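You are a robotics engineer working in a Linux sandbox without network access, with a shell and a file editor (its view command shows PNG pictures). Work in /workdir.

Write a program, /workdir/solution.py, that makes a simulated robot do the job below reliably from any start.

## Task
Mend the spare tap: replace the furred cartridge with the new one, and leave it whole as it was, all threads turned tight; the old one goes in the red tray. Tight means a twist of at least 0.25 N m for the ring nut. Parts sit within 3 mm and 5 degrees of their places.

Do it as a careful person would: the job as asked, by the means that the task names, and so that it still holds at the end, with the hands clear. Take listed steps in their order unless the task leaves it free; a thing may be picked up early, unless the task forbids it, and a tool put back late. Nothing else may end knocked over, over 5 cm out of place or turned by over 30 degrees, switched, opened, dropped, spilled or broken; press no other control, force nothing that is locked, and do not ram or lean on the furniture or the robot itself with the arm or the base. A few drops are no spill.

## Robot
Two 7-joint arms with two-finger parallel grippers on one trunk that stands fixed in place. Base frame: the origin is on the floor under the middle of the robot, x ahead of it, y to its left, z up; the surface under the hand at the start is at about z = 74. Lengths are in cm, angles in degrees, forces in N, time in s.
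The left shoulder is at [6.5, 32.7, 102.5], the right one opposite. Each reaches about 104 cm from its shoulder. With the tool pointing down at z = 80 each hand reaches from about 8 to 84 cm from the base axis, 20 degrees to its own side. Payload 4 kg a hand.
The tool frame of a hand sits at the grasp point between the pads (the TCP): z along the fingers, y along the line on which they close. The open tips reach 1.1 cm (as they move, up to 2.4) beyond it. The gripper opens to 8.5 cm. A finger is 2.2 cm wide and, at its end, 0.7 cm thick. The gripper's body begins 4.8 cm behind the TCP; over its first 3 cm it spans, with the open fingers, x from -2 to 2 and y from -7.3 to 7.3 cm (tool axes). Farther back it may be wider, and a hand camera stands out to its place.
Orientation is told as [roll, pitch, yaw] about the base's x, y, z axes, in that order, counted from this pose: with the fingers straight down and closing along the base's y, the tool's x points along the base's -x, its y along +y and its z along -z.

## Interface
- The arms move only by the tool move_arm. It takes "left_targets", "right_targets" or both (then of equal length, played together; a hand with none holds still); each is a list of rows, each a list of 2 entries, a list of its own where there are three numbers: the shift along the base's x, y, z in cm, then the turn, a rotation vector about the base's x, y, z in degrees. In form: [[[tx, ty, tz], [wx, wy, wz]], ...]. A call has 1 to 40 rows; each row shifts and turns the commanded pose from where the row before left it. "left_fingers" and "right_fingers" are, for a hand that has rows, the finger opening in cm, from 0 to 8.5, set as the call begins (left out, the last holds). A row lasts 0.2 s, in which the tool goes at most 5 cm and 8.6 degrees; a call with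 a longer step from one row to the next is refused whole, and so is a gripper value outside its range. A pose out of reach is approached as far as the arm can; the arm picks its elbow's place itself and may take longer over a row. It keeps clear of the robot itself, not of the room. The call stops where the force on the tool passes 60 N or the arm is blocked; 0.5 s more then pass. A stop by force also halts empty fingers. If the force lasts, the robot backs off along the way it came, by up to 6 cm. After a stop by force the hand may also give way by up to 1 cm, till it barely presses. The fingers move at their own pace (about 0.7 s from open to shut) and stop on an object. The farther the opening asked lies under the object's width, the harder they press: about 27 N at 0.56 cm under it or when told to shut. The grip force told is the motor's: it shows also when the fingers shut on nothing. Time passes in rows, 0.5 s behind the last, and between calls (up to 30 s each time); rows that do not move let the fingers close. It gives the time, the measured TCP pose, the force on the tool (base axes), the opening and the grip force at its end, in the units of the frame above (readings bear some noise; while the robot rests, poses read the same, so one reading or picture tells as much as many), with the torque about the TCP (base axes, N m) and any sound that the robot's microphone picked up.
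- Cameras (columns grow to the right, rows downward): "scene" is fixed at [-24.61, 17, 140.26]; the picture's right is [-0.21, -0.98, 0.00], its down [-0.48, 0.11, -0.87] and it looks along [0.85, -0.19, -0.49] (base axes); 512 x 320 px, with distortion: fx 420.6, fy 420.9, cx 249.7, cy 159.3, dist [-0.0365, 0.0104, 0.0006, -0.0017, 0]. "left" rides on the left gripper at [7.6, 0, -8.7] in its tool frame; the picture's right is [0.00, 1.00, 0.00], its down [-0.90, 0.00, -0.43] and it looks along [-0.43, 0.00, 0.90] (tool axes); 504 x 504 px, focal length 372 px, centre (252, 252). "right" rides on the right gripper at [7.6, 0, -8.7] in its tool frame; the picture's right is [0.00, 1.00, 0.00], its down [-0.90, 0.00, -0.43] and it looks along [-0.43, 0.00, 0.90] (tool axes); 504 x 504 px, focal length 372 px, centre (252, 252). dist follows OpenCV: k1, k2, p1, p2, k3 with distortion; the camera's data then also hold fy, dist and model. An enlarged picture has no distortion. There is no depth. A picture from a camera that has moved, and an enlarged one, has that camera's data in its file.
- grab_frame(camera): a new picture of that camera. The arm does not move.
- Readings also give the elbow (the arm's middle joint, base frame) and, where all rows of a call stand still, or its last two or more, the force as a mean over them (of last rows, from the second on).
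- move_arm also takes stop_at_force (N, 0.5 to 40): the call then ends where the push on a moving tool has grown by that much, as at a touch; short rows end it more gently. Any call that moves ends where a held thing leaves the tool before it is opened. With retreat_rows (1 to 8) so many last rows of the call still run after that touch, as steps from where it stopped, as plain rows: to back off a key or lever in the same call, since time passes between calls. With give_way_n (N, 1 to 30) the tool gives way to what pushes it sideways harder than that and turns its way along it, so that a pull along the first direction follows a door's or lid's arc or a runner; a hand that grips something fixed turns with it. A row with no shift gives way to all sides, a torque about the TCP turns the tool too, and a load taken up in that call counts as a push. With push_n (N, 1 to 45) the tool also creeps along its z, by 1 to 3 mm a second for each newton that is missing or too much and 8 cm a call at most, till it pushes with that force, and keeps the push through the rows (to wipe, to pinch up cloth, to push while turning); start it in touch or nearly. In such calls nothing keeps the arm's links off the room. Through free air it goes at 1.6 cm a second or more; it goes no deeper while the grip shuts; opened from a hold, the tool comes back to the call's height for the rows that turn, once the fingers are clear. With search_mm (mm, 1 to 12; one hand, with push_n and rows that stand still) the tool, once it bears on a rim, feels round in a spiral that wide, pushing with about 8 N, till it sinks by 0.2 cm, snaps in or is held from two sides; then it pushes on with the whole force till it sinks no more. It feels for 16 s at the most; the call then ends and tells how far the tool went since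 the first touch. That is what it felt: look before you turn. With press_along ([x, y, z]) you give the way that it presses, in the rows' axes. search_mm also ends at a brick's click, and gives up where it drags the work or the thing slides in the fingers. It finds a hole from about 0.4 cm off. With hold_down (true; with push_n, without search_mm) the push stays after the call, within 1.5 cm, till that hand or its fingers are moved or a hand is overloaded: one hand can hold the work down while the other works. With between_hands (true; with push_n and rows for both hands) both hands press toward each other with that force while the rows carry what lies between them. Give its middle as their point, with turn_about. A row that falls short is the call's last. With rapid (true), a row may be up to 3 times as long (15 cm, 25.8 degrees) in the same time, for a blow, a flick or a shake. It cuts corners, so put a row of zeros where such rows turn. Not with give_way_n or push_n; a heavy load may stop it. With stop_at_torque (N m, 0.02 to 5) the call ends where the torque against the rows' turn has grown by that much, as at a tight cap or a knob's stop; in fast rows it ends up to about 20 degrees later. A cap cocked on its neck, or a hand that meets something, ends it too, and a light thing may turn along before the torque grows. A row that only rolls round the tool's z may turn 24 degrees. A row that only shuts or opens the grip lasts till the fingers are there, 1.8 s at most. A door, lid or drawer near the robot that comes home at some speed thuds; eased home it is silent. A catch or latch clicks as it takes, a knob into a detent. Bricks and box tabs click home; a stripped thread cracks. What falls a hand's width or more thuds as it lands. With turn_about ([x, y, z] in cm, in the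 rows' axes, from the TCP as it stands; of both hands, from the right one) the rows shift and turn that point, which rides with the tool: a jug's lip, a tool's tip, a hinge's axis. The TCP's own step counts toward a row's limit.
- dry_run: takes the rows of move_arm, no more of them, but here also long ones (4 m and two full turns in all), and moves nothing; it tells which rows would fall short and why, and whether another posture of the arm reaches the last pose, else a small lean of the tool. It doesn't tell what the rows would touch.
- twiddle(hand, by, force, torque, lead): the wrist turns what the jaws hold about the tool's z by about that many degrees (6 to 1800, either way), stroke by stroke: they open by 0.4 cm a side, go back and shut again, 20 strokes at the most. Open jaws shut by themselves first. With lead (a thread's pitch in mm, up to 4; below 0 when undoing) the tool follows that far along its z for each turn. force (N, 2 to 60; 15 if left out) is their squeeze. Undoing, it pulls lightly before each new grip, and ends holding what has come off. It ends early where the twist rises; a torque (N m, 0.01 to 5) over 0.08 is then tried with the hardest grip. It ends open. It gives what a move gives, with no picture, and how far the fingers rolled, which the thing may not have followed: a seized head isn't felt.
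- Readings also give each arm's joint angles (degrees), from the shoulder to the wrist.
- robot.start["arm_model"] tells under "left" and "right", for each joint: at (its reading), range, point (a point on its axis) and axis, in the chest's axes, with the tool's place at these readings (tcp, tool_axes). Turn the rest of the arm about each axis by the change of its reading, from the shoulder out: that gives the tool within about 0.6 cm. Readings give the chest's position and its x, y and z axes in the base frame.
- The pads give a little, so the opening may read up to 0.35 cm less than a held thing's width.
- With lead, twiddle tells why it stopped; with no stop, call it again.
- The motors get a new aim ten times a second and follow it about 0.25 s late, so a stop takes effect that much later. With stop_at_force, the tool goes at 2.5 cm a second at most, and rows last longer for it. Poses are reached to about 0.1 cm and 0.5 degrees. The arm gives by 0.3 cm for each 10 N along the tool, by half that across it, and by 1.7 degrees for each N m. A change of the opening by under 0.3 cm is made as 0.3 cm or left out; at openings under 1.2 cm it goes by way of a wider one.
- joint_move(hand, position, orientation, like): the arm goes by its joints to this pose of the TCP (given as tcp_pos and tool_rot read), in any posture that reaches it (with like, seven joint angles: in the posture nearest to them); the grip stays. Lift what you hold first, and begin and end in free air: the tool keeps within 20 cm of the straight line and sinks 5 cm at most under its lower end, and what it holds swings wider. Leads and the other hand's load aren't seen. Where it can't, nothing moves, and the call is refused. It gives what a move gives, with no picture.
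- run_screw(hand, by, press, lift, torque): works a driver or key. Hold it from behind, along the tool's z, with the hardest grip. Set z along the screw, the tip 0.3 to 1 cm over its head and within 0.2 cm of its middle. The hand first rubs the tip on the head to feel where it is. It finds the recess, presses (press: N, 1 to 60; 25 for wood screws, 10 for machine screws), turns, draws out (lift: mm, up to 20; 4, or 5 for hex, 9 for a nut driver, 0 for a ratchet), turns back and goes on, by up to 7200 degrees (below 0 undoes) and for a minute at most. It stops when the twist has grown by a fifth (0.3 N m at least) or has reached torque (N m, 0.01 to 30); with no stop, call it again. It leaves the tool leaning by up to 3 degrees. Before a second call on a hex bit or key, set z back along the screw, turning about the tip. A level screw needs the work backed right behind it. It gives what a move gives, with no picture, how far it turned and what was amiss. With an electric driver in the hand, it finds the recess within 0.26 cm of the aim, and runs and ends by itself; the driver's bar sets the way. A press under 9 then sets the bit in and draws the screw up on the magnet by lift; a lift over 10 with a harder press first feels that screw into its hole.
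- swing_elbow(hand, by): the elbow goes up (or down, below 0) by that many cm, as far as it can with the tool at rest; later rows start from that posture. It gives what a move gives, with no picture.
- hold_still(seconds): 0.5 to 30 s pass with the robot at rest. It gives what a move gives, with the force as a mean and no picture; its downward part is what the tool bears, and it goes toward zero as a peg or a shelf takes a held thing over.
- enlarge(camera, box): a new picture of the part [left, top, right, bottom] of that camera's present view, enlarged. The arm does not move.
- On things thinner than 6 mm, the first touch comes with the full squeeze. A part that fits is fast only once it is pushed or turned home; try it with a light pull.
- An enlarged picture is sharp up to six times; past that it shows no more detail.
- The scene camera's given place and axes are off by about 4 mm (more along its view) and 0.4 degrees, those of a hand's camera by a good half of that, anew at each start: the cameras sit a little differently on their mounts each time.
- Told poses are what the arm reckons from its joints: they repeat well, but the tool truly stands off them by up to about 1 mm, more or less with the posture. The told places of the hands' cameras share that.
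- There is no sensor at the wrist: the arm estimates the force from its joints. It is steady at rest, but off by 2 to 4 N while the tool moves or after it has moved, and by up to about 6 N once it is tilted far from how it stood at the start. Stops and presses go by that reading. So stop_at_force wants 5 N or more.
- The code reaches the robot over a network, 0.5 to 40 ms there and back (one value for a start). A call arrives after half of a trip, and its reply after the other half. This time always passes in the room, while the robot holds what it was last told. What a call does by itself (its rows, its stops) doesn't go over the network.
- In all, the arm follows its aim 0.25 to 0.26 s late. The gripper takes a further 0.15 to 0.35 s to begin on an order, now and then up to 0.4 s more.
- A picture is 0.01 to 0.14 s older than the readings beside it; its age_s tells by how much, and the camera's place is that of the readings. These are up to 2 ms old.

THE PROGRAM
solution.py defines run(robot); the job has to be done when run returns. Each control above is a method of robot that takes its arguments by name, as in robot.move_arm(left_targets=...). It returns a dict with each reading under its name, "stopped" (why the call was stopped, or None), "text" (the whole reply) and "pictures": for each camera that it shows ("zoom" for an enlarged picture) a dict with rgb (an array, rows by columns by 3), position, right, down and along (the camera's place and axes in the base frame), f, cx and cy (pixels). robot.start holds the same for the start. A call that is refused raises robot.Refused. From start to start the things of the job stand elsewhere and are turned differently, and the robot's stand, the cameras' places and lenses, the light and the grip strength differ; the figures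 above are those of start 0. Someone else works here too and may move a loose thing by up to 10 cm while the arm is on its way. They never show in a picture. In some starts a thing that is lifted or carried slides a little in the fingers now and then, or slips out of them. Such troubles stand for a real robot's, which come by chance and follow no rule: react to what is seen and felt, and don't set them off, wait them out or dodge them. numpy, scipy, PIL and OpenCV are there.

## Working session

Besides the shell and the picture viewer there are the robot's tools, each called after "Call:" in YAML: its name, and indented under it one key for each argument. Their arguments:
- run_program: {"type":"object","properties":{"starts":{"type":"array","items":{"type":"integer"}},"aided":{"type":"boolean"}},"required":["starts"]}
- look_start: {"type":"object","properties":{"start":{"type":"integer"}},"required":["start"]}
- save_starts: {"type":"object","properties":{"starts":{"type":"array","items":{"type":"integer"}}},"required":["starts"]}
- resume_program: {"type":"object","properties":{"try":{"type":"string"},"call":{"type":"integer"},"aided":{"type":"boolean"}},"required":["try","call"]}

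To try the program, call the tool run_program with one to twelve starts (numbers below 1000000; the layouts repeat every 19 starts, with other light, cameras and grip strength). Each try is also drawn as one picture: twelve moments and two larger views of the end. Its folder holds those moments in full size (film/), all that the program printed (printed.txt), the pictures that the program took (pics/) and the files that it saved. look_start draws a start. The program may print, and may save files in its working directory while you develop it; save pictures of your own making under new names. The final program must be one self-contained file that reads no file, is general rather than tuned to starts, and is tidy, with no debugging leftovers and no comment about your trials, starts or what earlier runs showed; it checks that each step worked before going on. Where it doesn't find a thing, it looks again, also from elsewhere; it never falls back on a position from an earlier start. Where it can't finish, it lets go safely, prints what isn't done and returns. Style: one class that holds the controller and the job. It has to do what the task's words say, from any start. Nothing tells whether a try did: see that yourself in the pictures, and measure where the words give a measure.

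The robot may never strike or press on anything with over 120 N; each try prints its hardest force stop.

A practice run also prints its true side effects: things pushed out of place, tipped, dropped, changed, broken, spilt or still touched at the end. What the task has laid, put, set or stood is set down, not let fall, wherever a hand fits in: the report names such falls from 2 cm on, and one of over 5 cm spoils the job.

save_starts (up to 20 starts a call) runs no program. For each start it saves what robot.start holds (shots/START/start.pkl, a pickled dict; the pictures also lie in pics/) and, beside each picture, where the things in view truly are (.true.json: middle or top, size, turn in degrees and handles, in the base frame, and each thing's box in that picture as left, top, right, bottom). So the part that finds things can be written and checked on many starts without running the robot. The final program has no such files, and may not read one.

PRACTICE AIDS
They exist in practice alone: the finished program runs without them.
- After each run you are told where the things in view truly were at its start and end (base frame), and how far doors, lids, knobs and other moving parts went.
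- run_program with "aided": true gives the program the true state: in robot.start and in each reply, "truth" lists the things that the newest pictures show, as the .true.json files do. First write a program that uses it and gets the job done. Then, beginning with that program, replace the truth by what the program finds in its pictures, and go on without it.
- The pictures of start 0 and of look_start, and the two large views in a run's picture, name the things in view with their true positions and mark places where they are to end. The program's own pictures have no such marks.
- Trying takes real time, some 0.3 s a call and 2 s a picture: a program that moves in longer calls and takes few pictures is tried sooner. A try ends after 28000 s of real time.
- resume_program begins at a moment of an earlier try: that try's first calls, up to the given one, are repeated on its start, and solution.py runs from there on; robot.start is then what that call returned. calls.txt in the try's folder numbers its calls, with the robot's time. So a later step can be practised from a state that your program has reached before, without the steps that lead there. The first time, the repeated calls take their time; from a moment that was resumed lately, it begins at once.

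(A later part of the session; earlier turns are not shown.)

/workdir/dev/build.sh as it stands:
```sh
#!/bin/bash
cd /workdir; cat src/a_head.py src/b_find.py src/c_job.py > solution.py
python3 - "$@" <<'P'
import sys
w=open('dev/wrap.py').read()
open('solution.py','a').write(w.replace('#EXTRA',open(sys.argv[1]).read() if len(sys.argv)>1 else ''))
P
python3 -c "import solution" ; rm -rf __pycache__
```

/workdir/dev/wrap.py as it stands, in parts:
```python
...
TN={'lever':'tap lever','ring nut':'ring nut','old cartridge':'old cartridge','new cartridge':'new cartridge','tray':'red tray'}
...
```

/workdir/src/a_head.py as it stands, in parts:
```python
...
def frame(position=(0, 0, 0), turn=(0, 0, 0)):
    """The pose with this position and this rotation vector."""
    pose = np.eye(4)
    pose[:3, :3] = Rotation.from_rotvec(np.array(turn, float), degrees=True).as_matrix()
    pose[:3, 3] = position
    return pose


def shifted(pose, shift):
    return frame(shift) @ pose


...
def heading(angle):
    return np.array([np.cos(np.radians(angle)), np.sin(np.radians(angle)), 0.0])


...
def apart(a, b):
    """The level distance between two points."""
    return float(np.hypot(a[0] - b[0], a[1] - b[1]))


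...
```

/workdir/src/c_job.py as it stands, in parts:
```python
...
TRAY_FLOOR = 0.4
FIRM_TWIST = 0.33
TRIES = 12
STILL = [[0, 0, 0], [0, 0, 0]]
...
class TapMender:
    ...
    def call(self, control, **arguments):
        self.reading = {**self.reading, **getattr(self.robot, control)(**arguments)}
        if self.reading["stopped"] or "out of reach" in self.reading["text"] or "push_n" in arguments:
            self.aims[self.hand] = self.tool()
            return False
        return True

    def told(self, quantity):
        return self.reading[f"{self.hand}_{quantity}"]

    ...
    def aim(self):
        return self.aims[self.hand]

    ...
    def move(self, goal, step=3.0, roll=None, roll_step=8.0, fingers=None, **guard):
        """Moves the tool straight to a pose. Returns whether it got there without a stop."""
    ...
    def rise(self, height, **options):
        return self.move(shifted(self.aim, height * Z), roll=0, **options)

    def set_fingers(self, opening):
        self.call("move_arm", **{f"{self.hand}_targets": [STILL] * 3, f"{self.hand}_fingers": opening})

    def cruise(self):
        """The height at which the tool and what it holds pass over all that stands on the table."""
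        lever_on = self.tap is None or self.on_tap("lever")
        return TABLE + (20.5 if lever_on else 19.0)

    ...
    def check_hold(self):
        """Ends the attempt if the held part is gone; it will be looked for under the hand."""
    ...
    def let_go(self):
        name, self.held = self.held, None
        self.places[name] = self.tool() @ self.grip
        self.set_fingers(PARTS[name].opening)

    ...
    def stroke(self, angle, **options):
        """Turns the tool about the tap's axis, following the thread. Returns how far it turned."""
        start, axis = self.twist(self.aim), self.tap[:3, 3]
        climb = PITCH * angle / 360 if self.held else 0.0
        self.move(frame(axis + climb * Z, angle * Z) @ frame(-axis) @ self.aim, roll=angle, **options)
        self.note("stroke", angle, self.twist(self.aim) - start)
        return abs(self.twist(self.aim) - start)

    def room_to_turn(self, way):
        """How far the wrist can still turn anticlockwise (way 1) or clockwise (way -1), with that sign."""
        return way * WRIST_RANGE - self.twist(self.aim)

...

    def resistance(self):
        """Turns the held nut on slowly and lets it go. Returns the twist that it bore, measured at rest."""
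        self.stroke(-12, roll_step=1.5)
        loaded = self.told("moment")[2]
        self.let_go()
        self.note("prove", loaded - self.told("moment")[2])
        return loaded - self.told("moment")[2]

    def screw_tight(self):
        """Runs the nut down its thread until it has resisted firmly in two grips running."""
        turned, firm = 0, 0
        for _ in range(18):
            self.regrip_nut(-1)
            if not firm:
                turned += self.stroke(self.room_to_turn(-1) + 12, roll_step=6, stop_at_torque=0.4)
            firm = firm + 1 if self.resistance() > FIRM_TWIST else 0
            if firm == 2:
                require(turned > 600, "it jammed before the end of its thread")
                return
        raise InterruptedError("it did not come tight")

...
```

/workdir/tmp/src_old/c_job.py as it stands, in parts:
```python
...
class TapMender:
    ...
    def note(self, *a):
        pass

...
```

```bash
cd /workdir && grep -E '#|>>|The ' runs/024_start19/log.txt | cut -c1-230 | grep -v 'stroke' | head -120
```

```text
  # tap [47.43  3.57] yaws [-135.3, -133.9, -135.1] mount [ 0.02  0.05 -0.22] res [[-0.0, -0.02, 0.06], [-0.02, -0.01, 0.01], [-0.0, -0.01, -0.08]] true [47.4, 3.6, 83.3]
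  # find lever v6 at [47.4  3.5 85.3] tilt 0 err [-0.03 -0.07 -0.01] eyaw 0.2 c 0.55 s 0.74 v 1.00
 18   33.4 take/rise                l [47.45, 3.55, 89.39] [0.1, 0.0, -134.4] F [-0.6, -1.0, -2.4] Mz -0.23 g 4.22 J [-9, 58, -74] E [24, 17, 137] >> heard: pop
  # grip lever v8 at [49.5 15.5 77.2] tilt 0 err [ 0.08 -0.09  0.11] eyaw 0.7 [0.64] in tool [0.   0.02 2.45]
 28   45.0 lower/rise               l [49.48, 15.4, 76.48] [-0.1, -0.2, -150.3] F [-1.1, 0.0, 0.0] Mz 0.03 g 4.22 J [-9, 36, -44] E [32, 21, 133] >> stopped in row 11 (left hand): the force on the tool changed by as much as was as
  # setdown 0.03
  # find lever v9 at [49.5 15.4 74. ] tilt 0 err [ 0.05 -0.12  0.05] eyaw 1.0 c 0.82 s 0.67 v 1.00
  # find ring nut v10 at [47.5  3.6 81.8] tilt 0 err [ 0.07 -0.05  0.15] c 0.65 s 0.78 v 1.00
  # pull 0.02
  # pull 0.02
  # pull 0.01
  # pull 0.0
  # pull 0.01
  # pull 0.0
  # pull 0.34
  # grip ring nut v12 at [ 52.8 -10.5  77.6] tilt 0 err [ 0.06 -0.04  0.27] [0.73] in tool [0.07 0.03 2.41]
111  178.8 lower/rise               l [52.58, -10.55, 76.7] [0.1, -0.4, -140.1] F [-0.8, 0.1, -0.4] Mz 0.04 g 5.09 J [-17, 61, -73] E [30, 5, 123] >> stopped in row 8 (left hand): the force on the tool changed by as much as was as
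  # setdown 0.29
  # find ring nut v13 at [ 52.5 -10.6  74. ] tilt 0 err [-0.07 -0.08  0.05] c 0.63 s 0.80 v 1.00
  # find old cartridge v14 at [47.5  3.6 80.4] tilt 0 err [ 0.06 -0.04  0.  ] c 0.47 s 0.51 v 1.00
  # find tray v15 at [66.   7.8 74. ] tilt 0 err [ 0.16 -0.02  0.  ] c 0.89 s 0.66 v 0.96
  # grip old cartridge v16 at [65.8  7.8 77.6] tilt 0 err [ 0.02 -0.08  0.16] [0.61] in tool [0.07 0.03 4.76]
136  216.4 lower/rise               l [65.96, 7.68, 79.29] [-0.1, -0.2, -149.4] F [-0.4, -0.4, 0.5] Mz -0.05 g 3.46 J [-15, 67, -46] E [39, 16, 123] >> stopped in row 12 (left hand): the force on the tool changed by as much as was
  # setdown 0.13
  # find old cartridge v17 at [66.   7.7 74.4] tilt 0 err [-0.02 -0.07  0.  ] c 0.96 s 0.66 v 1.00
  # find tray v18 at [65.8  7.7 74. ] tilt 0 err [ 0.05 -0.1   0.  ] c 0.66 s 0.68 v 0.84
  # find new cartridge v19 at [57.7 15.6 74. ] tilt 0 err [ 0.06 -0.01  0.  ] c 0.87 s 0.73 v 1.00
  # find new cartridge v20 at [57.6 15.5 74. ] tilt 0 err [ 0.03 -0.09  0.  ] c 0.93 s 0.70 v 1.00
  # find new cartridge v21 at [57.6 15.5 74. ] tilt 0 err [-0.01 -0.1   0.  ] c 0.80 s 0.66 v 1.00
153  234.3 travel/rise              l [57.55, 15.52, 93.08] [0.1, 0.3, -149.9] F [-0.5, -0.3, -1.1] Mz -0.11 g 0.0 J [-10, 68, -41] E [29, 22, 136] >> heard: thud | stopped in row 5 (left hand): the held thing left the tool; the c
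The new cartridge: it slipped out of the fingers; trying again.
  # find new cartridge v22 at [56.6 16.3 74. ] tilt 0 err [ 0.02 -0.11  0.  ] c 0.90 s 0.73 v 1.00
  # find new cartridge v23 at [56.6 16.3 74. ] tilt 0 err [-0.01 -0.1   0.  ] c 0.91 s 0.66 v 1.00
  # find new cartridge v24 at [56.6 16.3 74. ] tilt 0 err [-0.04 -0.08  0.  ] c 0.91 s 0.64 v 0.95
  # grip new cartridge v25 at [47.5  3.5 83.6] tilt 0 err [-0.02 -0.03  0.08] [0.71] in tool [-0.05  0.02  4.98]
174  263.2 lower/rise               l [47.46, 3.58, 85.45] [0.0, 0.1, 165.3] F [-0.4, 0.6, 0.9] Mz -0.11 g 3.5 J [-1, 52, -19] E [27, 18, 136] >> stopped in row 36 (left hand): the force on the tool changed by as much as was asked
  # insert new cartridge 0.07
  # find new cartridge v26 at [47.4  3.6 80.4] tilt 0 err [-0.08 -0.04  0.  ] c 0.80 s 0.63 v 1.00
  # find ring nut v27 at [ 52.6 -10.6  74. ] tilt 0 err [-0.05 -0.06  0.05] c 0.61 s 0.78 v 1.00
  # find ring nut v28 at [ 52.5 -10.6  74. ] tilt 0 err [-0.11 -0.07  0.05] c 0.70 s 0.67 v 1.00
  # find ring nut v29 at [ 52.6 -10.6  74.2] tilt 1 err [ 0.01 -0.09  0.3 ] c 0.59 s 0.75 v 1.00
  # grip ring nut v30 at [47.5  3.5 87.7] tilt 0 err [ 0.06 -0.08  0.3 ] [0.75] in tool [0.08 0.03 2.68]
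197  298.1 lower/rise               l [47.43, 3.53, 85.13] [0.1, 0.0, 165.0] F [0.2, 0.0, 0.7] Mz -0.15 g 5.09 J [0, 52, -20] E [28, 18, 136] >> stopped in row 34 (left hand): the force on the tool changed by as much as was asked;
  # insert ring nut 0.3
  # prove 0.04
  # prove 0.04
  # prove 0.01
  # prove 0.01
  # prove -0.07
  # prove 0.16
  # prove 0.34
  # prove 0.46
  # find ring nut v31 at [47.5  3.6 81.9] tilt 0 err [ 0.07 -0.04  0.21] c 0.60 s 0.79 v 1.00
  # find lever v32 at [49.4 15.4 74. ] tilt 0 err [ 0.01 -0.14  0.05] eyaw 1.4 c 0.73 s 0.67 v 1.00
  # find lever v33 at [49.5 15.4 74. ] tilt 0 err [-0.02 -0.06  0.05] eyaw -0.7 c 0.54 s 0.65 v 1.00
  # find lever v34 at [49.5 15.4 74. ] tilt 0 err [ 0.   -0.13  0.05] eyaw -0.1 c 0.40 s 0.71 v 0.94
  # grip lever v35 at [47.5  3.6 88.1] tilt 0 err [-0.   -0.04 -0.01] eyaw 0.4 [0.74] in tool [-0.04  0.01  2.6 ]
288  467.5 lower/rise               l [47.46, 3.61, 88.14] [-0.2, 0.3, -134.6] F [-1.9, 0.1, 0.2] Mz -0.12 g 4.22 J [-39, 67, -49] E [19, 6, 132] >> stopped in row 29 (left hand): the force on the tool changed by as much as was as
  # insert lever -0.06
289  471.6 fit_lever/rise           l [47.47, 3.6, 87.64] [0.1, 0.2, -134.5] F [-5.1, 3.0, 21.9] Mz -0.05 g 4.22 J [-39, 66, -49] E [19, 6, 132] >> heard: snap
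  # find lever v36 at [47.4  3.6 85.2] tilt 0 err [-0.07 -0.03 -0.11] eyaw 0.2 c 0.54 s 0.75 v 1.00
  # find old cartridge v37 at [66.   7.7 74.4] tilt 0 err [ 0.02 -0.07  0.  ] c 0.94 s 0.65 v 1.00
  # find tray v38 at [65.8  7.8 74. ] tilt 0 err [ 0.01 -0.03  0.  ] c 0.78 s 0.66 v 0.84
The tap is mended.
```

View /workdir/runs/024_start19/film.png

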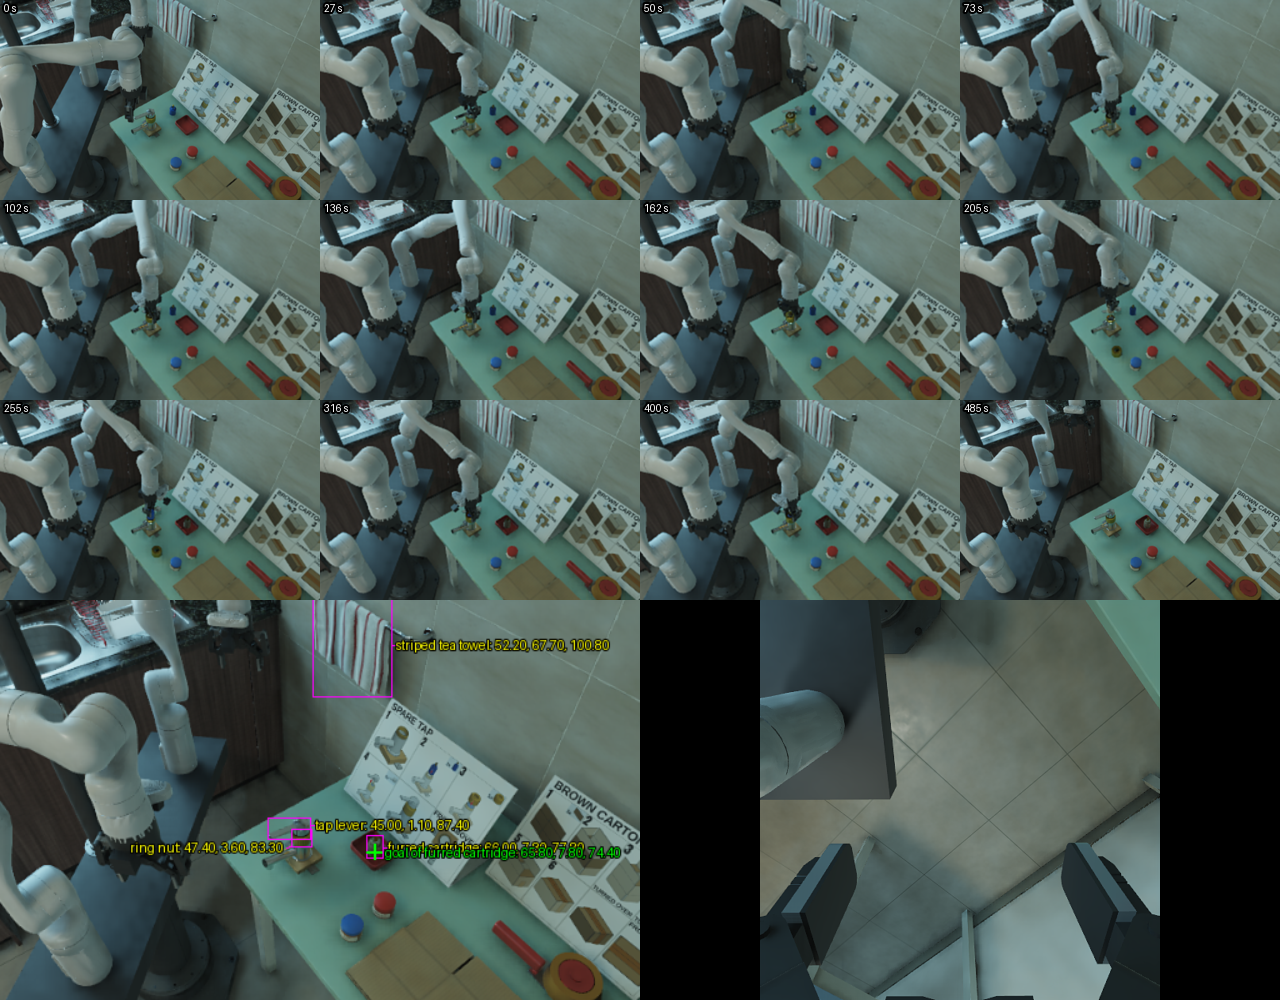

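```bash
cd /workdir && sed -n '/insert ring nut/,/find ring nut v31/p' runs/024_start19/log.txt | cut -c1-210 | tail -52; ls tmp start0/pics
```

```text
234  387.8 regrip_nut/stroke        l [47.28, 3.52, 85.35] [0.4, 0.0, -110.3] F [-1.4, 0.8, 0.0] Mz -0.04 g 7.03 J [-66, 86, -55] E [17, -4, 119] 
  # stroke 209.84 209.84 nut 83.4 -17.0
235  389.2 screw_tight/regrip_nut   l [47.27, 3.52, 85.36] [0.3, -0.1, -110.0] F [-0.7, -0.9, -0.4] Mz 0.05 g 7.03 J [-53, 72, -63] E [17, 0, 126] 
236  389.9 regrip_nut/settle_on     l [47.4, 3.64, 84.92] [0.1, 0.4, -110.5] F [-0.6, 0.2, 0.1] Mz 0.06 g 7.03 J [-53, 72, -63] E [18, 0, 126] 
237  390.6 regrip_nut/settle_on     l [47.41, 3.55, 85.02] [-0.3, 0.0, -110.5] F [-0.6, -1.2, -0.9] Mz -0.04 g 7.03 J [-53, 72, -63] E [18, 0, 126] 
238  392.3 close_on/set_fingers     l [47.41, 3.55, 85.03] [-0.2, -0.2, -110.5] F [-1.9, -0.1, 0.1] Mz -0.04 g 5.09 J [-53, 72, -63] E [18, 0, 126] 
239  400.0 screw_tight/stroke       l [47.42, 3.57, 84.97] [-0.5, -0.3, 52.0] F [6.0, -1.0, 0.5] Mz -0.35 g 5.09 J [-16, 52, 106] E [24, 14, 135] 
  # stroke -197.51 -197.39 nut 83.4 147.0
240  402.3 resistance/stroke        l [47.41, 3.56, 84.99] [-0.3, -0.6, 40.0] F [4.8, -1.0, -0.1] Mz -0.2 g 5.09 J [-13, 52, 115] E [25, 14, 135] 
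  # stroke -12 -12.04 nut 83.4 135.0
241  404.2 let_go/set_fingers       l [47.41, 3.55, 85.0] [-0.3, -0.6, 39.8] F [-1.5, -1.3, -0.5] Mz -0.13 g 6.99 J [-13, 52, 115] E [25, 14, 135] 
  # prove -0.07
242  404.9 screw_tight/regrip_nut   l [47.26, 3.47, 85.44] [0.1, 0.1, 39.7] F [-1.9, -0.1, -0.9] Mz -0.05 g 6.99 J [-13, 53, 116] E [25, 15, 135] 
243  408.6 regrip_nut/stroke        l [47.23, 3.34, 85.42] [0.2, 0.2, -110.1] F [0.4, -0.4, 0.0] Mz 0.14 g 6.99 J [-66, 86, -56] E [17, -4, 119] 
  # stroke 209.91 209.91 nut 83.4 135.0
244  410.0 screw_tight/regrip_nut   l [47.27, 3.37, 85.41] [0.2, 0.2, -110.1] F [-0.2, -0.4, 0.0] Mz -0.12 g 6.99 J [-52, 72, -64] E [18, 0, 127] 
245  410.7 regrip_nut/settle_on     l [47.39, 3.61, 84.94] [-0.3, 0.0, -110.7] F [-1.7, -1.1, -0.8] Mz -0.14 g 6.99 J [-53, 72, -63] E [18, 1, 126] 
246  411.4 regrip_nut/settle_on     l [47.51, 3.55, 84.98] [0.4, -0.2, -110.2] F [-2.0, -0.8, 0.5] Mz -0.19 g 6.99 J [-53, 71, -63] E [18, 1, 127] 
247  413.1 close_on/set_fingers     l [47.41, 3.58, 84.99] [0.2, -0.2, -110.1] F [-1.6, -1.0, 3.4] Mz -0.18 g 5.09 J [-53, 71, -63] E [18, 1, 127] 
248  415.7 screw_tight/stroke       l [47.42, 3.55, 84.97] [0.0, 0.3, -155.5] F [-1.4, 1.0, 1.4] Mz -0.14 g 5.09 J [-45, 65, -24] E [19, 3, 130] >> stopped in row 9 (left hand): the torque grew by the amount as
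  # stroke -197.64 -44.68 nut 83.3 90.0
249  418.0 resistance/stroke        l [47.4, 3.54, 84.96] [0.0, 0.2, -166.5] F [-1.0, 0.1, -0.3] Mz 0.08 g 5.09 J [-43, 63, -14] E [19, 4, 130] 
  # stroke -12 -12.0 nut 83.3 87.0
250  419.9 let_go/set_fingers       l [47.4, 3.54, 84.96] [0.0, 0.2, -166.7] F [-1.2, 0.0, -0.5] Mz -0.08 g 6.99 J [-43, 63, -14] E [19, 4, 130] 
  # prove 0.16
251  420.6 screw_tight/regrip_nut   l [47.4, 3.54, 84.96] [0.0, 0.2, -166.7] F [-1.2, 0.1, -0.6] Mz -0.07 g 6.99 J [-43, 63, -14] E [19, 4, 130] 
252  422.0 regrip_nut/stroke        l [47.43, 3.53, 84.91] [0.0, 0.2, -109.4] F [-1.1, 0.2, 0.1] Mz -0.01 g 6.99 J [-62, 81, -58] E [17, -3, 121] 
  # stroke 57.05 57.05 nut 83.3 87.0
253  423.5 screw_tight/regrip_nut   l [47.48, 3.55, 84.89] [0.0, 0.2, -109.7] F [-1.1, 0.1, -0.8] Mz -0.03 g 6.99 J [-46, 66, -68] E [19, 3, 129] 
254  424.2 regrip_nut/settle_on     l [47.37, 3.64, 84.94] [0.1, -0.1, -110.6] F [-0.1, -0.5, -0.2] Mz 0.03 g 6.99 J [-46, 66, -67] E [19, 3, 129] 
255  424.9 regrip_nut/settle_on     l [47.44, 3.52, 84.9] [0.1, -0.1, -110.6] F [-0.8, -0.4, -0.7] Mz -0.02 g 6.99 J [-46, 66, -67] E [19, 3, 129] 
256  426.6 close_on/set_fingers     l [47.41, 3.51, 84.93] [0.0, -0.1, -110.5] F [-1.1, -0.8, 1.0] Mz 0.22 g 5.09 J [-46, 66, -68] E [19, 3, 129] 
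257  427.4 screw_tight/stroke       l [47.4, 3.49, 84.92] [0.2, -0.1, -111.5] F [-2.0, -1.6, -0.5] Mz -0.15 g 5.09 J [-46, 65, -67] E [19, 3, 129] >> stopped in row 2 (left hand): the torque grew by the amount 
  # stroke -197.46 -0.43 nut 83.3 85.0
258  429.8 resistance/stroke        l [47.42, 3.53, 84.91] [-0.1, -0.1, -122.1] F [-0.6, -0.8, -0.1] Mz 0.37 g 5.09 J [-44, 64, -58] E [19, 4, 130] 
  # stroke -12 -12.0 nut 83.3 85.0
259  431.5 let_go/set_fingers       l [47.42, 3.53, 84.92] [0.0, -0.1, -122.6] F [-1.4, -0.3, -0.2] Mz 0.03 g 7.03 J [-44, 64, -57] E [19, 4, 130] 
  # prove 0.34
260  432.2 screw_tight/regrip_nut   l [47.42, 3.53, 84.91] [0.0, -0.1, -122.6] F [-1.3, -0.4, -0.2] Mz 0.02 g 7.03 J [-44, 64, -57] E [19, 4, 130] 
261  432.9 regrip_nut/stroke        l [47.45, 3.54, 84.93] [0.0, -0.1, -109.7] F [-0.9, 0.6, -0.1] Mz -0.05 g 7.03 J [-46, 66, -68] E [19, 3, 129] 
  # stroke 13.05 13.05 nut 83.3 85.0
262  433.6 regrip_nut/settle_on     l [47.44, 3.65, 84.89] [-0.1, -0.1, -110.3] F [-0.6, -0.2, -0.4] Mz -0.11 g 7.03 J [-46, 66, -67] E [19, 3, 129] 
263  434.3 regrip_nut/settle_on     l [47.43, 3.57, 84.79] [-0.3, 0.3, -110.8] F [-0.8, 0.1, -0.6] Mz -0.09 g 7.03 J [-46, 66, -68] E [19, 3, 129] 
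264  435.8 close_on/set_fingers     l [47.42, 3.52, 84.89] [-0.1, 0.3, -110.5] F [-1.0, 2.1, -0.2] Mz -0.05 g 5.05 J [-46, 66, -68] E [19, 3, 129] 
265  438.1 resistance/stroke        l [47.43, 3.57, 84.87] [-0.1, 0.3, -121.8] F [-2.6, 2.2, 0.4] Mz 0.31 g 5.09 J [-44, 64, -58] E [19, 4, 130] 
  # stroke -12 -12.0 nut 83.3 83.0
266  439.6 let_go/set_fingers       l [47.42, 3.53, 84.84] [-0.1, 0.3, -122.9] F [-1.9, 0.1, -0.8] Mz -0.15 g 7.03 J [-44, 64, -57] E [19, 4, 130] 
  # prove 0.46
267  440.7 travel/rise              l [47.43, 3.53, 93.08] [0.0, 0.4, -122.9] F [-1.3, 0.6, -1.1] Mz -0.13 g 7.03 J [-38, 74, -62] E [17, 6, 133] 
268  441.9 locate/travel            l [47.46, 3.65, 93.04] [-0.4, 0.0, -122.9] F [-2.5, 0.4, -0.7] Mz -0.15 g 8.51 J [-38, 75, -61] E [18, 6, 133] 
    v31 locate
  # find ring nut v31 at [47.5  3.6 81.9] tilt 0 err [ 0.07 -0.04  0.21] c 0.60 s 0.79 v 1.00
start0/pics:
000_left.json
000_left.png
000_right.json
000_right.png
000_scene.json
000_scene.png

tmp:
a.png
b.png
col.py
off.py
scenes0.png
scenes1.png
src_old
t1.py
t2.py
t3.py
tune.py
```

```bash
cd /workdir && grep -l twiddle runs/*/calls.txt; for r in runs/02[0-4]_*; do echo $r $(grep -h '# prove' $r/log.txt | cut -c10- | tr '\n' ';'); done; sed -n '/insert ring nut/,/find ring nut/p' runs/024_start20/log.txt | cut -c1-190 | tail -26
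```

```text
runs/007_start2/calls.txt
runs/008_start2/calls.txt
runs/009_start2/calls.txt
runs/010_start2/calls.txt
runs/011_start2/calls.txt
runs/012_start2/calls.txt
runs/013_start2/calls.txt
runs/014_start2/calls.txt
runs/018_start2/calls.txt
runs/020_start5
runs/021_start1
runs/021_start11
runs/021_start3
runs/021_start9
runs/022_start19
runs/022_start23 -0.06 -0.04; -0.19 0.0; -0.29 -0.06; 0.45 0.62;
runs/022_start27 0.55 0.45;
runs/022_start31 0.22 0.04; 0.75 0.63;
runs/023_start2
runs/024_start19 0.04; 0.04; 0.01; 0.01; -0.07; 0.16; 0.34; 0.46;
runs/024_start20 0.0; 0.03; -0.02; 0.01; -0.06; 0.83; 0.57;
  # stroke 209.93 209.93 nut 83.3 168.0
232  395.2 screw_tight/regrip_nut   l [58.22, 0.14, 84.98] [0.1, 0.0, -107.8] F [0.3, 0.4, 0.4] Mz -0.04 g 7.08 J [-10, 66, -98] E [33, 13, 128] >> left hand out of reach, approached as far 
233  395.9 regrip_nut/settle_on     l [58.04, 0.02, 84.86] [0.0, 0.0, -107.8] F [-0.7, -0.2, 1.4] Mz -0.08 g 7.08 J [-10, 66, -98] E [32, 13, 129] 
234  396.6 regrip_nut/settle_on     l [58.05, 0.02, 84.99] [0.0, 0.0, -107.8] F [-0.6, -0.1, -0.8] Mz -0.07 g 7.08 J [-10, 66, -98] E [32, 13, 129] 
235  398.4 close_on/set_fingers     l [58.07, 0.01, 85.0] [0.2, -0.1, -107.8] F [1.4, -2.4, 0.4] Mz -0.13 g 5.08 J [-10, 66, -98] E [32, 13, 129] 
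236  401.2 screw_tight/stroke       l [58.12, 0.02, 85.02] [0.1, 0.2, -156.0] F [1.1, -0.9, -0.3] Mz -0.46 g 5.0 J [0, 66, -56] E [34, 16, 129] >> stopped in row 9 (left hand): the torque gr
  # stroke -197.49 -48.15 nut 83.3 125.0
237  403.5 resistance/stroke        l [58.15, 0.02, 85.01] [0.1, 0.2, -165.7] F [0.6, -0.4, 0.4] Mz 0.64 g 5.04 J [1, 66, -47] E [34, 16, 129] 
  # stroke -12 -11.99 nut 83.3 119.0
238  405.0 let_go/set_fingers       l [58.15, 0.02, 85.01] [0.1, 0.2, -167.3] F [-0.4, 0.3, 0.9] Mz -0.19 g 7.0 J [2, 66, -46] E [34, 16, 129] 
  # prove 0.83
239  405.7 screw_tight/regrip_nut   l [58.11, 0.07, 85.03] [0.1, 0.2, -167.2] F [-1.6, -0.5, 0.5] Mz -0.18 g 7.0 J [2, 66, -46] E [34, 16, 129] 
240  407.0 regrip_nut/stroke        l [58.15, 0.03, 84.95] [0.2, -0.2, -106.1] F [-0.5, 1.3, -0.1] Mz -0.17 g 7.0 J [-36, 72, -85] E [29, 6, 126] 
  # stroke 60.67 60.67 nut 83.3 119.0
241  408.6 screw_tight/regrip_nut   l [58.11, 0.11, 84.97] [0.2, -0.2, -106.4] F [-0.1, 0.3, 0.4] Mz -0.16 g 7.0 J [-16, 67, -96] E [32, 12, 128] >> left hand out of reach, approached as far
242  409.3 regrip_nut/settle_on     l [57.99, 0.07, 84.95] [-0.2, 0.2, -106.4] F [-0.3, -0.6, 1.0] Mz -0.12 g 7.0 J [-16, 68, -96] E [32, 12, 128] 
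243  410.0 regrip_nut/settle_on     l [58.19, 0.09, 84.93] [0.2, -0.2, -106.4] F [0.3, -0.5, 0.5] Mz -0.03 g 7.0 J [-16, 67, -96] E [32, 12, 128] 
244  411.5 close_on/set_fingers     l [58.08, 0.02, 84.98] [0.0, -0.2, -106.4] F [-0.9, 1.3, 1.4] Mz -0.01 g 5.08 J [-16, 67, -96] E [32, 12, 128] 
245  413.8 resistance/stroke        l [58.01, -0.06, 84.97] [-0.1, -0.2, -117.4] F [-3.1, -0.2, 1.1] Mz 0.57 g 5.0 J [-14, 67, -86] E [32, 12, 128] 
  # stroke -12 -11.98 nut 83.3 119.0
246  415.3 let_go/set_fingers       l [58.14, -0.01, 84.93] [0.1, -0.1, -118.5] F [-1.3, -0.2, 0.3] Mz 0.0 g 7.08 J [-14, 67, -85] E [32, 12, 128] 
  # prove 0.57
247  416.4 travel/rise              l [58.14, -0.0, 93.0] [0.1, -0.1, -118.4] F [-0.9, -0.5, 0.9] Mz -0.12 g 7.08 J [-13, 78, -87] E [31, 14, 131] 
248  417.6 locate/travel            l [58.0, -0.01, 93.01] [0.1, -0.1, -118.4] F [-1.0, -0.4, 0.3] Mz -0.07 g 8.52 J [-13, 78, -87] E [31, 14, 131] 
    v28 locate
  # find ring nut v28 at [58.1  0.  81.7] tilt 0 err [ 0.02 -0.06  0.09] c 0.61 s 0.76 v 1.00grep: runs/023_start2/log.txt: No such file or directory
```

```bash
cd /workdir && for r in 012 013 014 018; do echo == $r; grep -n twiddle runs/${r}_start2/calls.txt | cut -c1-200 | tail -5; ls runs/${r}_start2 | head -20 | tr '\n' ' '; done; grep -ih -E 'twist|twiddle|rolled' runs/01[0-4]_start2/printed.txt | cut -c1-330 | tail -20
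```

```text
== 012
35:35 83.2 s twiddle
39:39 114.2 s twiddle
43:43 145.3 s twiddle
47:47 176.7 s twiddle
51:51 208.0 s twiddle
calls.txt film film.png pics printed.txt solution.py == 013
35:35 83.2 s twiddle
39:39 114.2 s twiddle
43:43 145.3 s twiddle
47:47 176.7 s twiddle
51:51 208.0 s twiddle
calls.txt film film.png pics printed.txt solution.py v1.pkl v1.png v2.pkl v2.png == 014
35:35 83.2 s twiddle
39:39 114.2 s twiddle
43:43 145.3 s twiddle
47:47 176.7 s twiddle
51:51 208.0 s twiddle
calls.txt film film.png pics printed.txt solution.py == 018
39:39 132.7 s twiddle
40:40 144.9 s twiddle
41:41 165.9 s twiddle
calls.txt film film.png log.txt pics printed.txt solution.py v0.pkl v0.png v1.pkl v1.png 
```

```bash
cd /workdir && grep -n -i -B1 -A1 twiddle runs/018_start2/log.txt | cut -c1-420 | head -30; grep -n twiddle runs/018_start2/solution.py runs/012_start2/solution.py | cut -c1-220; tail -12 runs/008_start2/printed.txt | cut -c1-300
```

```text
runs/018_start2/solution.py:94:        d.call('twiddle',hand=h,by=120,force=30,lead=1.5,torque=tq); m('tw%g'%tq)
twiddle t 314.0 [51.03, 0.04, 85.74] [-0.3, -0.3, -52.4] F [0.1, -2.1, -1.3] M [0.32, 0.0, -0.1] gap 6.36 0.1 J [53.2, 45.9, 32.1, 79.0, -26.0, 62.2, -144.4] stop None
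   >> fingers rolled: -360.0 | strokes: 6
   T ring nut [51.0, 0.1, 83.8] 161.0 0 [82.1, 85.4]
twiddle t 361.5 [51.08, -0.05, 86.21] [0.2, -0.7, -56.3] F [-0.1, -1.2, -1.9] M [0.1, 0.01, -0.03] gap 7.48 0.1 J [53.1, 45.2, 31.4, 79.1, -25.0, 61.9, -141.4] stop None
   >> fingers rolled: -360.0 | strokes: 4
   T ring nut [51.0, 0.1, 83.8] 161.0 0 [82.1, 85.4]
twiddle t 426.7 [51.02, 0.11, 86.6] [0.5, 0.3, -120.4] F [0.7, -2.1, -1.6] M [0.54, 0.11, -0.08] gap 6.36 0.0 J [45.7, 42.9, 17.2, 78.6, -13.1, 59.9, -86.0] stop None
   >> fingers rolled: -293.0 | strokes: 6
   T ring nut [51.0, 0.1, 83.8] 161.0 0 [82.1, 85.4]
twiddle t 461.1 [51.15, -0.09, 87.89] [-0.4, 1.1, 158.2] F [0.8, -1.6, 0.2] M [0.08, -0.03, -0.08] gap 0.99 44.2 J [34.3, 41.7, -3.9, 77.1, 3.7, 60.3, -17.2] stop the grip shut on nothing
   >> fingers rolled: -101.0 | strokes: 3 | stopped: the grip shut on nothing
   T ring nut [51.0, 0.1, 83.8] 158.0 0 [82.1, 85.4]
```

```bash
cd /workdir && grep -n -E 'tw0|tw[0-9]' -B4 -A3 runs/018_start2/log.txt | cut -c1-260 | head -70; sed -n 70,100p runs/018_start2/solution.py | cut -c1-220
```

```text
29-   back -110.7 Mz 0.0 g 5.0 43.5 nut -33.0 83.3 []
30-1.0 -138.7 Mz -0.27 g 5.0 43.7 nut -59.0 83.3 ['stopped in row 21 (right hand): the torque grew by the amount asked; the commanded pose is']
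31-on 152.0 Mz 0.08 g 5.03 43.8 nut -64.0 83.3 []
32-   back -148.8 Mz -0.39 g 5.07 43.9 nut -63.0 83.3 []
33:tw0.25 -147.0 Mz -0.01 g 6.39 0.0 nut -63.0 83.3 ['fingers rolled: 0.0', 'strokes: 2', 'stopped: the twist at the wrist rose to the torque asked for']
34:tw0.4 -146.2 Mz 0.02 g 6.39 0.1 nut -63.0 83.3 ['fingers rolled: 0.0', 'strokes: 2', 'stopped: the twist at the wrist rose to the torque asked for']
35:tw0.8 70.5 Mz 0.0 g 7.51 0.1 nut -64.0 83.3 ['fingers rolled: 120.0', 'strokes: 3']
    def T(s,name,h=None):
        t=s.tr[name]
        print('   T',name,t['centre'],t['yaw'],t['tilt'],*([] if h is None else ['rel',np.round(s.R(h).T@(np.array(t['centre'])-s.pos(h)),2),'ryaw',round((t['yaw']-s.r[h+'_tool_rot'][2])%360),'g',s.r[h+'_finger_gap'],'t'
def run(robot):
    d=D(robot); N='tap lever'
    tap=np.array(d.tr['ring nut']['centre'])[:2]; ty=d.tr['ring nut']['yaw']
    h='right'; o='left'; d.quiet=True
    d.go(o,[30,38*SG[o],112])
    yaw=d.near(h,ty-90,tap)
    d.go(h,[*tap,98],yaw,f=6.5); d.snap(h); d.go(h,[*tap,87.9],step=1.5); d.grip(h,0); d.T(N,h)
    d.go(h,[*tap,92],step=0.7); d.T(N,h)
    P=tap+[9,-9]
    d.go(h,[*P,92]); d.go(h,[*P,77.5]); d.dz(h,-2,step=0.4,stop_at_force=5); d.T(N,h); d.grip(h,6.5); d.T(N)
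    d.go(h,[*P,90]); d.snap(h,'v0'); d.T(N)
    d.go(h,[*tap,92],yaw+11.25,f=7); d.snap(h,'v1');d.go(h,[*tap,84.3],step=1.5,still=2); d.grip(h,0); N='ring nut'
    d.show=lambda *a:None
    def m(tag=''): print(tag,d.r[h+'_tool_rot'][2],'Mz',d.r[h+'_moment'][2],'g',d.r[h+'_finger_gap'],d.r[h+'_gripper_force'],'nut',d.tr[N]['yaw'],d.tr[N]['centre'][2], [l[:90] for l in d.r['text'].split('\n') if l.starts
    m()
    for tq in [0.15,0.2,0.25,0.3,0.35,0.4,0.5,0.6,0.8,1.0]:
        d.go(h,yaw=d.cmd[h][1]+30,turn=5,still=1); m('   back')
        d.go(h,yaw=d.cmd[h][1]-58,turn=1.5,still=0,stop_at_torque=tq); m(tq)
    d.go(h,yaw=d.cmd[h][1]-70,turn=2,still=0); m('on')
    d.go(h,yaw=d.cmd[h][1]+60,turn=5,still=1); m('   back')
    for tq in [0.25,0.4,0.8]:
        d.call('twiddle',hand=h,by=120,force=30,lead=1.5,torque=tq); m('tw%g'%tq)
_run=run
def run(robot):
    import contextlib,traceback
    with open('log.txt','w') as f, contextlib.redirect_stdout(f):
        _run(robot)
```

```bash
cd /workdir && sed -n 8,36p runs/018_start2/log.txt | cut -c1-200
```

```text
   T tap lever [49.0, -10.7, 75.3] 142.0 173
   T tap lever [49.0, -10.7, 75.3] 142.0 173
 -123.6 Mz 0.31 g 5.0 43.0 nut -45.0 83.3 []
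   back -93.7 Mz 0.0 g 5.0 43.2 nut -15.0 83.3 []
0.15 -121.6 Mz 0.21 g 5.0 43.6 nut -43.0 83.3 ['stopped in row 20 (right hand): the torque grew by the amount asked; the commanded pose is']
   back -91.6 Mz 0.03 g 5.0 43.6 nut -13.0 83.3 []
0.2 -128.4 Mz -0.29 g 5.0 43.5 nut -49.0 83.3 ['stopped in row 26 (right hand): the torque grew by the amount asked; the commanded pose is']
   back -98.1 Mz 0.08 g 5.0 43.5 nut -19.0 83.3 []
0.25 -132.0 Mz 0.42 g 5.0 42.5 nut -53.0 83.3 ['stopped in row 24 (right hand): the torque grew by the amount asked; the commanded pose is']
   back -101.8 Mz 0.03 g 5.0 43.2 nut -23.0 83.3 []
0.3 -126.1 Mz -0.01 g 5.0 43.2 nut -47.0 83.3 ['stopped in row 18 (right hand): the torque grew by the amount asked; the commanded pose is']
   back -95.8 Mz 0.04 g 5.0 43.5 nut -17.0 83.3 []
0.35 -129.8 Mz -0.1 g 5.0 43.3 nut -51.0 83.3 ['stopped in row 24 (right hand): the torque grew by the amount asked; the commanded pose is']
   back -99.5 Mz 0.11 g 5.0 43.6 nut -21.0 83.3 []
0.4 -133.4 Mz -0.24 g 5.0 43.8 nut -54.0 83.3 ['stopped in row 24 (right hand): the torque grew by the amount asked; the commanded pose is']
   back -103.1 Mz 0.01 g 5.0 43.3 nut -24.0 83.3 []
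0.5 -138.4 Mz -0.64 g 5.0 43.7 nut -59.0 83.3 ['stopped in row 26 (right hand): the torque grew by the amount asked; the commanded pose is']
   back -108.3 Mz -0.03 g 5.0 43.4 nut -30.0 83.3 []
0.6 -133.2 Mz -0.15 g 5.0 43.4 nut -54.0 83.3 ['stopped in row 18 (right hand): the torque grew by the amount asked; the commanded pose is']
   back -102.9 Mz 0.06 g 5.0 43.5 nut -24.0 83.3 []
0.8 -141.0 Mz 0.25 g 5.0 43.5 nut -61.0 83.3 ['stopped in row 27 (right hand): the torque grew by the amount asked; the commanded pose is']
   back -110.7 Mz 0.0 g 5.0 43.5 nut -33.0 83.3 []
1.0 -138.7 Mz -0.27 g 5.0 43.7 nut -59.0 83.3 ['stopped in row 21 (right hand): the torque grew by the amount asked; the commanded pose is']
on 152.0 Mz 0.08 g 5.03 43.8 nut -64.0 83.3 []
   back -148.8 Mz -0.39 g 5.07 43.9 nut -63.0 83.3 []
tw0.25 -147.0 Mz -0.01 g 6.39 0.0 nut -63.0 83.3 ['fingers rolled: 0.0', 'strokes: 2', 'stopped: the twist at the wrist rose to the torque asked for']
tw0.4 -146.2 Mz 0.02 g 6.39 0.1 nut -63.0 83.3 ['fingers rolled: 0.0', 'strokes: 2', 'stopped: the twist at the wrist rose to the torque asked for']
tw0.8 70.5 Mz 0.0 g 7.51 0.1 nut -64.0 83.3 ['fingers rolled: 120.0', 'strokes: 3']
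```

```bash
cd /workdir && python3 - <<'P'
s=open('src/c_job.py').read()
old=s[s.index('    def resistance(self):'):s.index('    def screw_tight(self):')]
new='''    def resistance(self):
        """Turns the held nut on in short steps and lets it go. Returns the greatest twist that it bore at rest."""
        loaded = []
        for _ in range(3):
            self.stroke(-FEELING_TURN / 3, roll_step=1.5)
            loaded.append(self.told("moment")[2])
        self.let_go()
        self.note("prove", max(loaded) - self.told("moment")[2], *[x - self.told("moment")[2] for x in loaded])
        return max(loaded) - self.told("moment")[2]

'''
s=s.replace(old,new)
s=s.replace("self.room_to_turn(-1) + 12, roll_step=6","self.room_to_turn(-1) + FEELING_TURN, roll_step=6")
s=s.replace("FIRM_TWIST = 0.33\n","FIRM_TWIST = 0.35\nFEELING_TURN = 24\n")
open('src/c_job.py','w').write(s)
P
cat > dev/drop.py <<'P'
class X_(Dev):
    """practice only: opens the fingers once during each carry, to exercise the recovery"""
    WHICH=None
    def __init__(s,robot):
        super().__init__(robot)
        s.rng=np.random.default_rng(int(np.asarray(robot.start['pictures']['scene']['rgb']).sum())%2**31); s.done=set(); s.step=0
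    def bring(s,name,*a):
        s.step+=1; return super().bring(name,*a)
    def travel(s,goal,fingers=None):
        if s.held and s.step not in s.done and (s.WHICH is None or s.step in s.WHICH) and apart(goal[:3,3],s.aim[:3,3])>4:
            s.done.add(s.step); r=s.rng; name=s.held
            f=r.uniform(0.35,0.9) if apart(s.aim[:3,3],s.tap[:3,3])<3 else r.uniform(0.0,0.55)
            p=s.aim[:3,3]*(1-f)+goal[:3,3]*f; p[2]=s.cruise()
            super().travel(frame(p)@shifted(s.aim,-s.aim[:3,3]))
            if apart(p,s.tap[:3,3])>9: s.rise(-r.uniform(0,5))
            s.move(s.aim@frame(turn=r.uniform(10,35)*heading(r.uniform(0,360))))
            s.set_fingers(8.5); s.call('hold_still',seconds=1.5); s.call('grab_frame',camera=s.hand)
            t=s.tr.get(TN[name],{}); print('DROP',name,t.get('centre'),t.get('tilt'))
            s.check_hold()
        return super().travel(goal,fingers)
Job=X_
P
bash dev/build.sh dev/drop.py
```

```text
(no output)
```

Call:
run_program:
  starts: [2,4,5]
  aided: true

```text
start 2: the program ran to its end; ended at 335 s after 58 calls; force stops 0; side effects: mt lever on the floor; picture: runs/025_start2/film.png
truly, at the start (base frame, cm): new cartridge middle [57.7, 5.3, 77.4], turned 125.0 degrees; ring nut middle [51.0, 0.1, 83.3], turned -45.0 degrees; tap lever middle [48.5, -2.4, 87.4], turned -45.0 degrees; red tray top [69.4, 4.3, 74.4], turned -45.0 degrees
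truly, at the end (base frame, cm): new cartridge middle [57.7, 5.3, 77.4], turned 125.0 degrees; ring nut middle [51.0, 0.1, 83.3], turned -45.0 degrees; tap lever middle [18.6, 56.5, 2.0], turned -91.0 degrees; furred cartridge middle [51.0, 0.1, 83.8], turned -45.0 degrees; red tray top [69.4, 4.3, 74.4], turned -45.0 degrees; striped tea towel middle [55.7, 64.2, 100.8], its own corners [[68.3, 53.0, 88.7], [45.9, 75.1, 87.4], [44.0, 75.1, 89.9], [65.5, 52.8, 88.7]], 6% lying open
truly, parts that move: brown carton left wall turns from 90 (shut) to 0 (open) degrees: 2 at the start, 2 to 2 on the way, 2 at the end; brown carton left bottom flap turns from 90 (shut) to 0 (open) degrees: 0 at the start, 0 to 0 on the way, 0 at the end; brown carton left top flap turns from 90 (shut) to 0 (open) degrees: 0 at the start, 0 to 0 on the way, 0 at the end; brown carton front bottom flap turns from 90 (shut) to 0 (open) degrees: 0 at the start, 0 to 0 on the way, 0 at the end
 DROP lever [18.6, 56.5, 2.0] 0 The lever: it slipped out of the fingers. Stopped: the lever was not found. Not done: take the lever off, take the ring nut off, put the old cartridge in the tray, put the new cartridge in, screw the ring nut tight, push the lever on, check the tray. left looks 19 cpu 252 grip 43.6 Ez 130.88 inserts 0 twists

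start 4: the program ran to its end; ended at 1215 s after 193 calls; force stops 0; side effects: none; picture: runs/025_start4/film.png
truly, at the start (base frame, cm): new cartridge middle [48.8, -8.4, 77.4], turned -16.0 degrees; ring nut middle [41.0, 1.1, 83.3], turned 0.0 degrees; tap lever middle [41.0, -2.4, 87.4], turned 0.0 degrees; red tray top [50.1, 8.3, 74.4], turned 122.0 degrees; mixer tap leaflet middle [49.3, 35.5, 87.3], turned 2.0 degrees; red tray middle [50.1, 8.3, 75.1], turned 122.0 degrees; blue caramel jar middle [65.5, -2.4, 76.2], turned 0.0 degrees
truly, at the end (base frame, cm): new cartridge middle [48.8, -8.4, 77.4], turned -16.0 degrees; ring nut middle [41.0, 1.1, 83.3], turned 0.0 degrees; tap lever middle [25.5, 4.2, 75.1], turned 122.0 degrees; furred cartridge middle [41.0, 1.1, 83.8], turned 0.0 degrees; red tray top [50.1, 8.3, 74.4], turned 122.0 degrees; mixer tap leaflet middle [49.3, 35.5, 87.3], turned 2.0 degrees
truly, parts that move: brown carton left wall turns from 90 (shut) to 0 (open) degrees: 2 at the start, 2 to 2 on the way, 2 at the end; brown carton left bottom flap turns from 90 (shut) to 0 (open) degrees: 0 at the start, 0 to 0 on the way, 0 at the end; brown carton left top flap turns from 90 (shut) to 0 (open) degrees: 0 at the start, 0 to 0 on the way, 0 at the end; brown carton front bottom flap turns from 90 (shut) to 0 (open) degrees: 0 at the start, 0 to 0 on the way, 0 at the end; brown carton front top flap turns from 90 (shut) to 0 (open) degrees: 0 at the start, 0 to 0 on the way, 0 at the end; brown carton back top flap turns from 90 (shut) to 0 (open) degrees: 0 at the start, 0 to 0 on the way, 0 at the end; brown carton back wall turns from 90 (shut) to 0 (open) degrees: 178 at the start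, 178 to 178 on the way, 178 at the end; brown carton back bottom flap turns from 90 (shut) to 0 (open) degrees: 0 at the start, 0 to 0 on the way, 0 at the end
 DROP lever [25.5, 4.2, 75.1] 176 The lever: it slipped out of the fingers. The lever: it is no longer where it was seen. The lever: it is no longer where it was seen. The lever: the way to it is blocked. The lever: it is no longer where it was seen. The lever: it is no longer where it was seen. The lever: it is no longer where it was seen. The lever: it is no longer where it was seen. The lever: it is no longer where it was seen. The lever: the way to it is blocked. The lever: it is no longer where it was seen. Stopped: the lever was not found. Not done: take the lever off, take the ring nut off, put the old cartridge in the tray, put the new cartridge in, screw the ring nut tight, push the lever on, check the tray. left looks 73 cpu 985 grip 43.8 Ez 107.5 inserts 0 twists

start 5: the program ran to its end; ended at 372 s after 58 calls; force stops 0; side effects: mt lever on the floor; picture: runs/025_start5/film.png
truly, at the start (base frame, cm): new cartridge middle [53.4, -8.0, 77.4], turned -31.0 degrees; ring nut middle [43.9, 0.1, 83.3], turned -45.0 degrees; tap lever middle [41.4, -2.4, 87.4], turned -45.0 degrees; red tray top [62.3, 4.3, 74.4], turned -45.0 degrees; blue caramel jar middle [58.8, -19.7, 76.2], turned -45.0 degrees; red jam jar middle [65.8, -12.7, 76.2], turned -45.0 degrees; mixer tap leaflet middle [73.8, 18.8, 87.3], turned -43.0 degrees
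truly, at the end (base frame, cm): new cartridge middle [53.4, -8.0, 77.4], turned -31.0 degrees; ring nut middle [43.9, 0.1, 83.3], turned -45.0 degrees; furred cartridge middle [43.9, 0.1, 83.8], turned -45.0 degrees; red tray top [62.3, 4.3, 74.4], turned -45.0 degrees; striped tea towel middle [48.7, 64.2, 100.8], its own corners [[61.2, 53.0, 88.7], [38.8, 75.1, 87.4], [36.9, 75.1, 89.9], [58.5, 52.8, 88.7]], 6% lying open
truly, parts that move: brown carton left wall turns from 90 (shut) to 0 (open) degrees: 2 at the start, 2 to 2 on the way, 2 at the end; brown carton left bottom flap turns from 90 (shut) to 0 (open) degrees: 0 at the start, 0 to 0 on the way, 0 at the end; brown carton left top flap turns from 90 (shut) to 0 (open) degrees: 0 at the start, 0 to 0 on the way, 0 at the end; brown carton front bottom flap turns from 90 (shut) to 0 (open) degrees: 0 at the start, 0 to 0 on the way, 0 at the end
 DROP lever [27.1, 28.9, 1.6] 56 The lever: it slipped out of the fingers. Stopped: the lever was not found. Not done: take the lever off, take the ring nut off, put the old cartridge in the tray, put the new cartridge in, screw the ring nut tight, push the lever on, check the tray. left looks 20 cpu 287 grip 39.2 Ez 133.9 inserts 0 twists
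```

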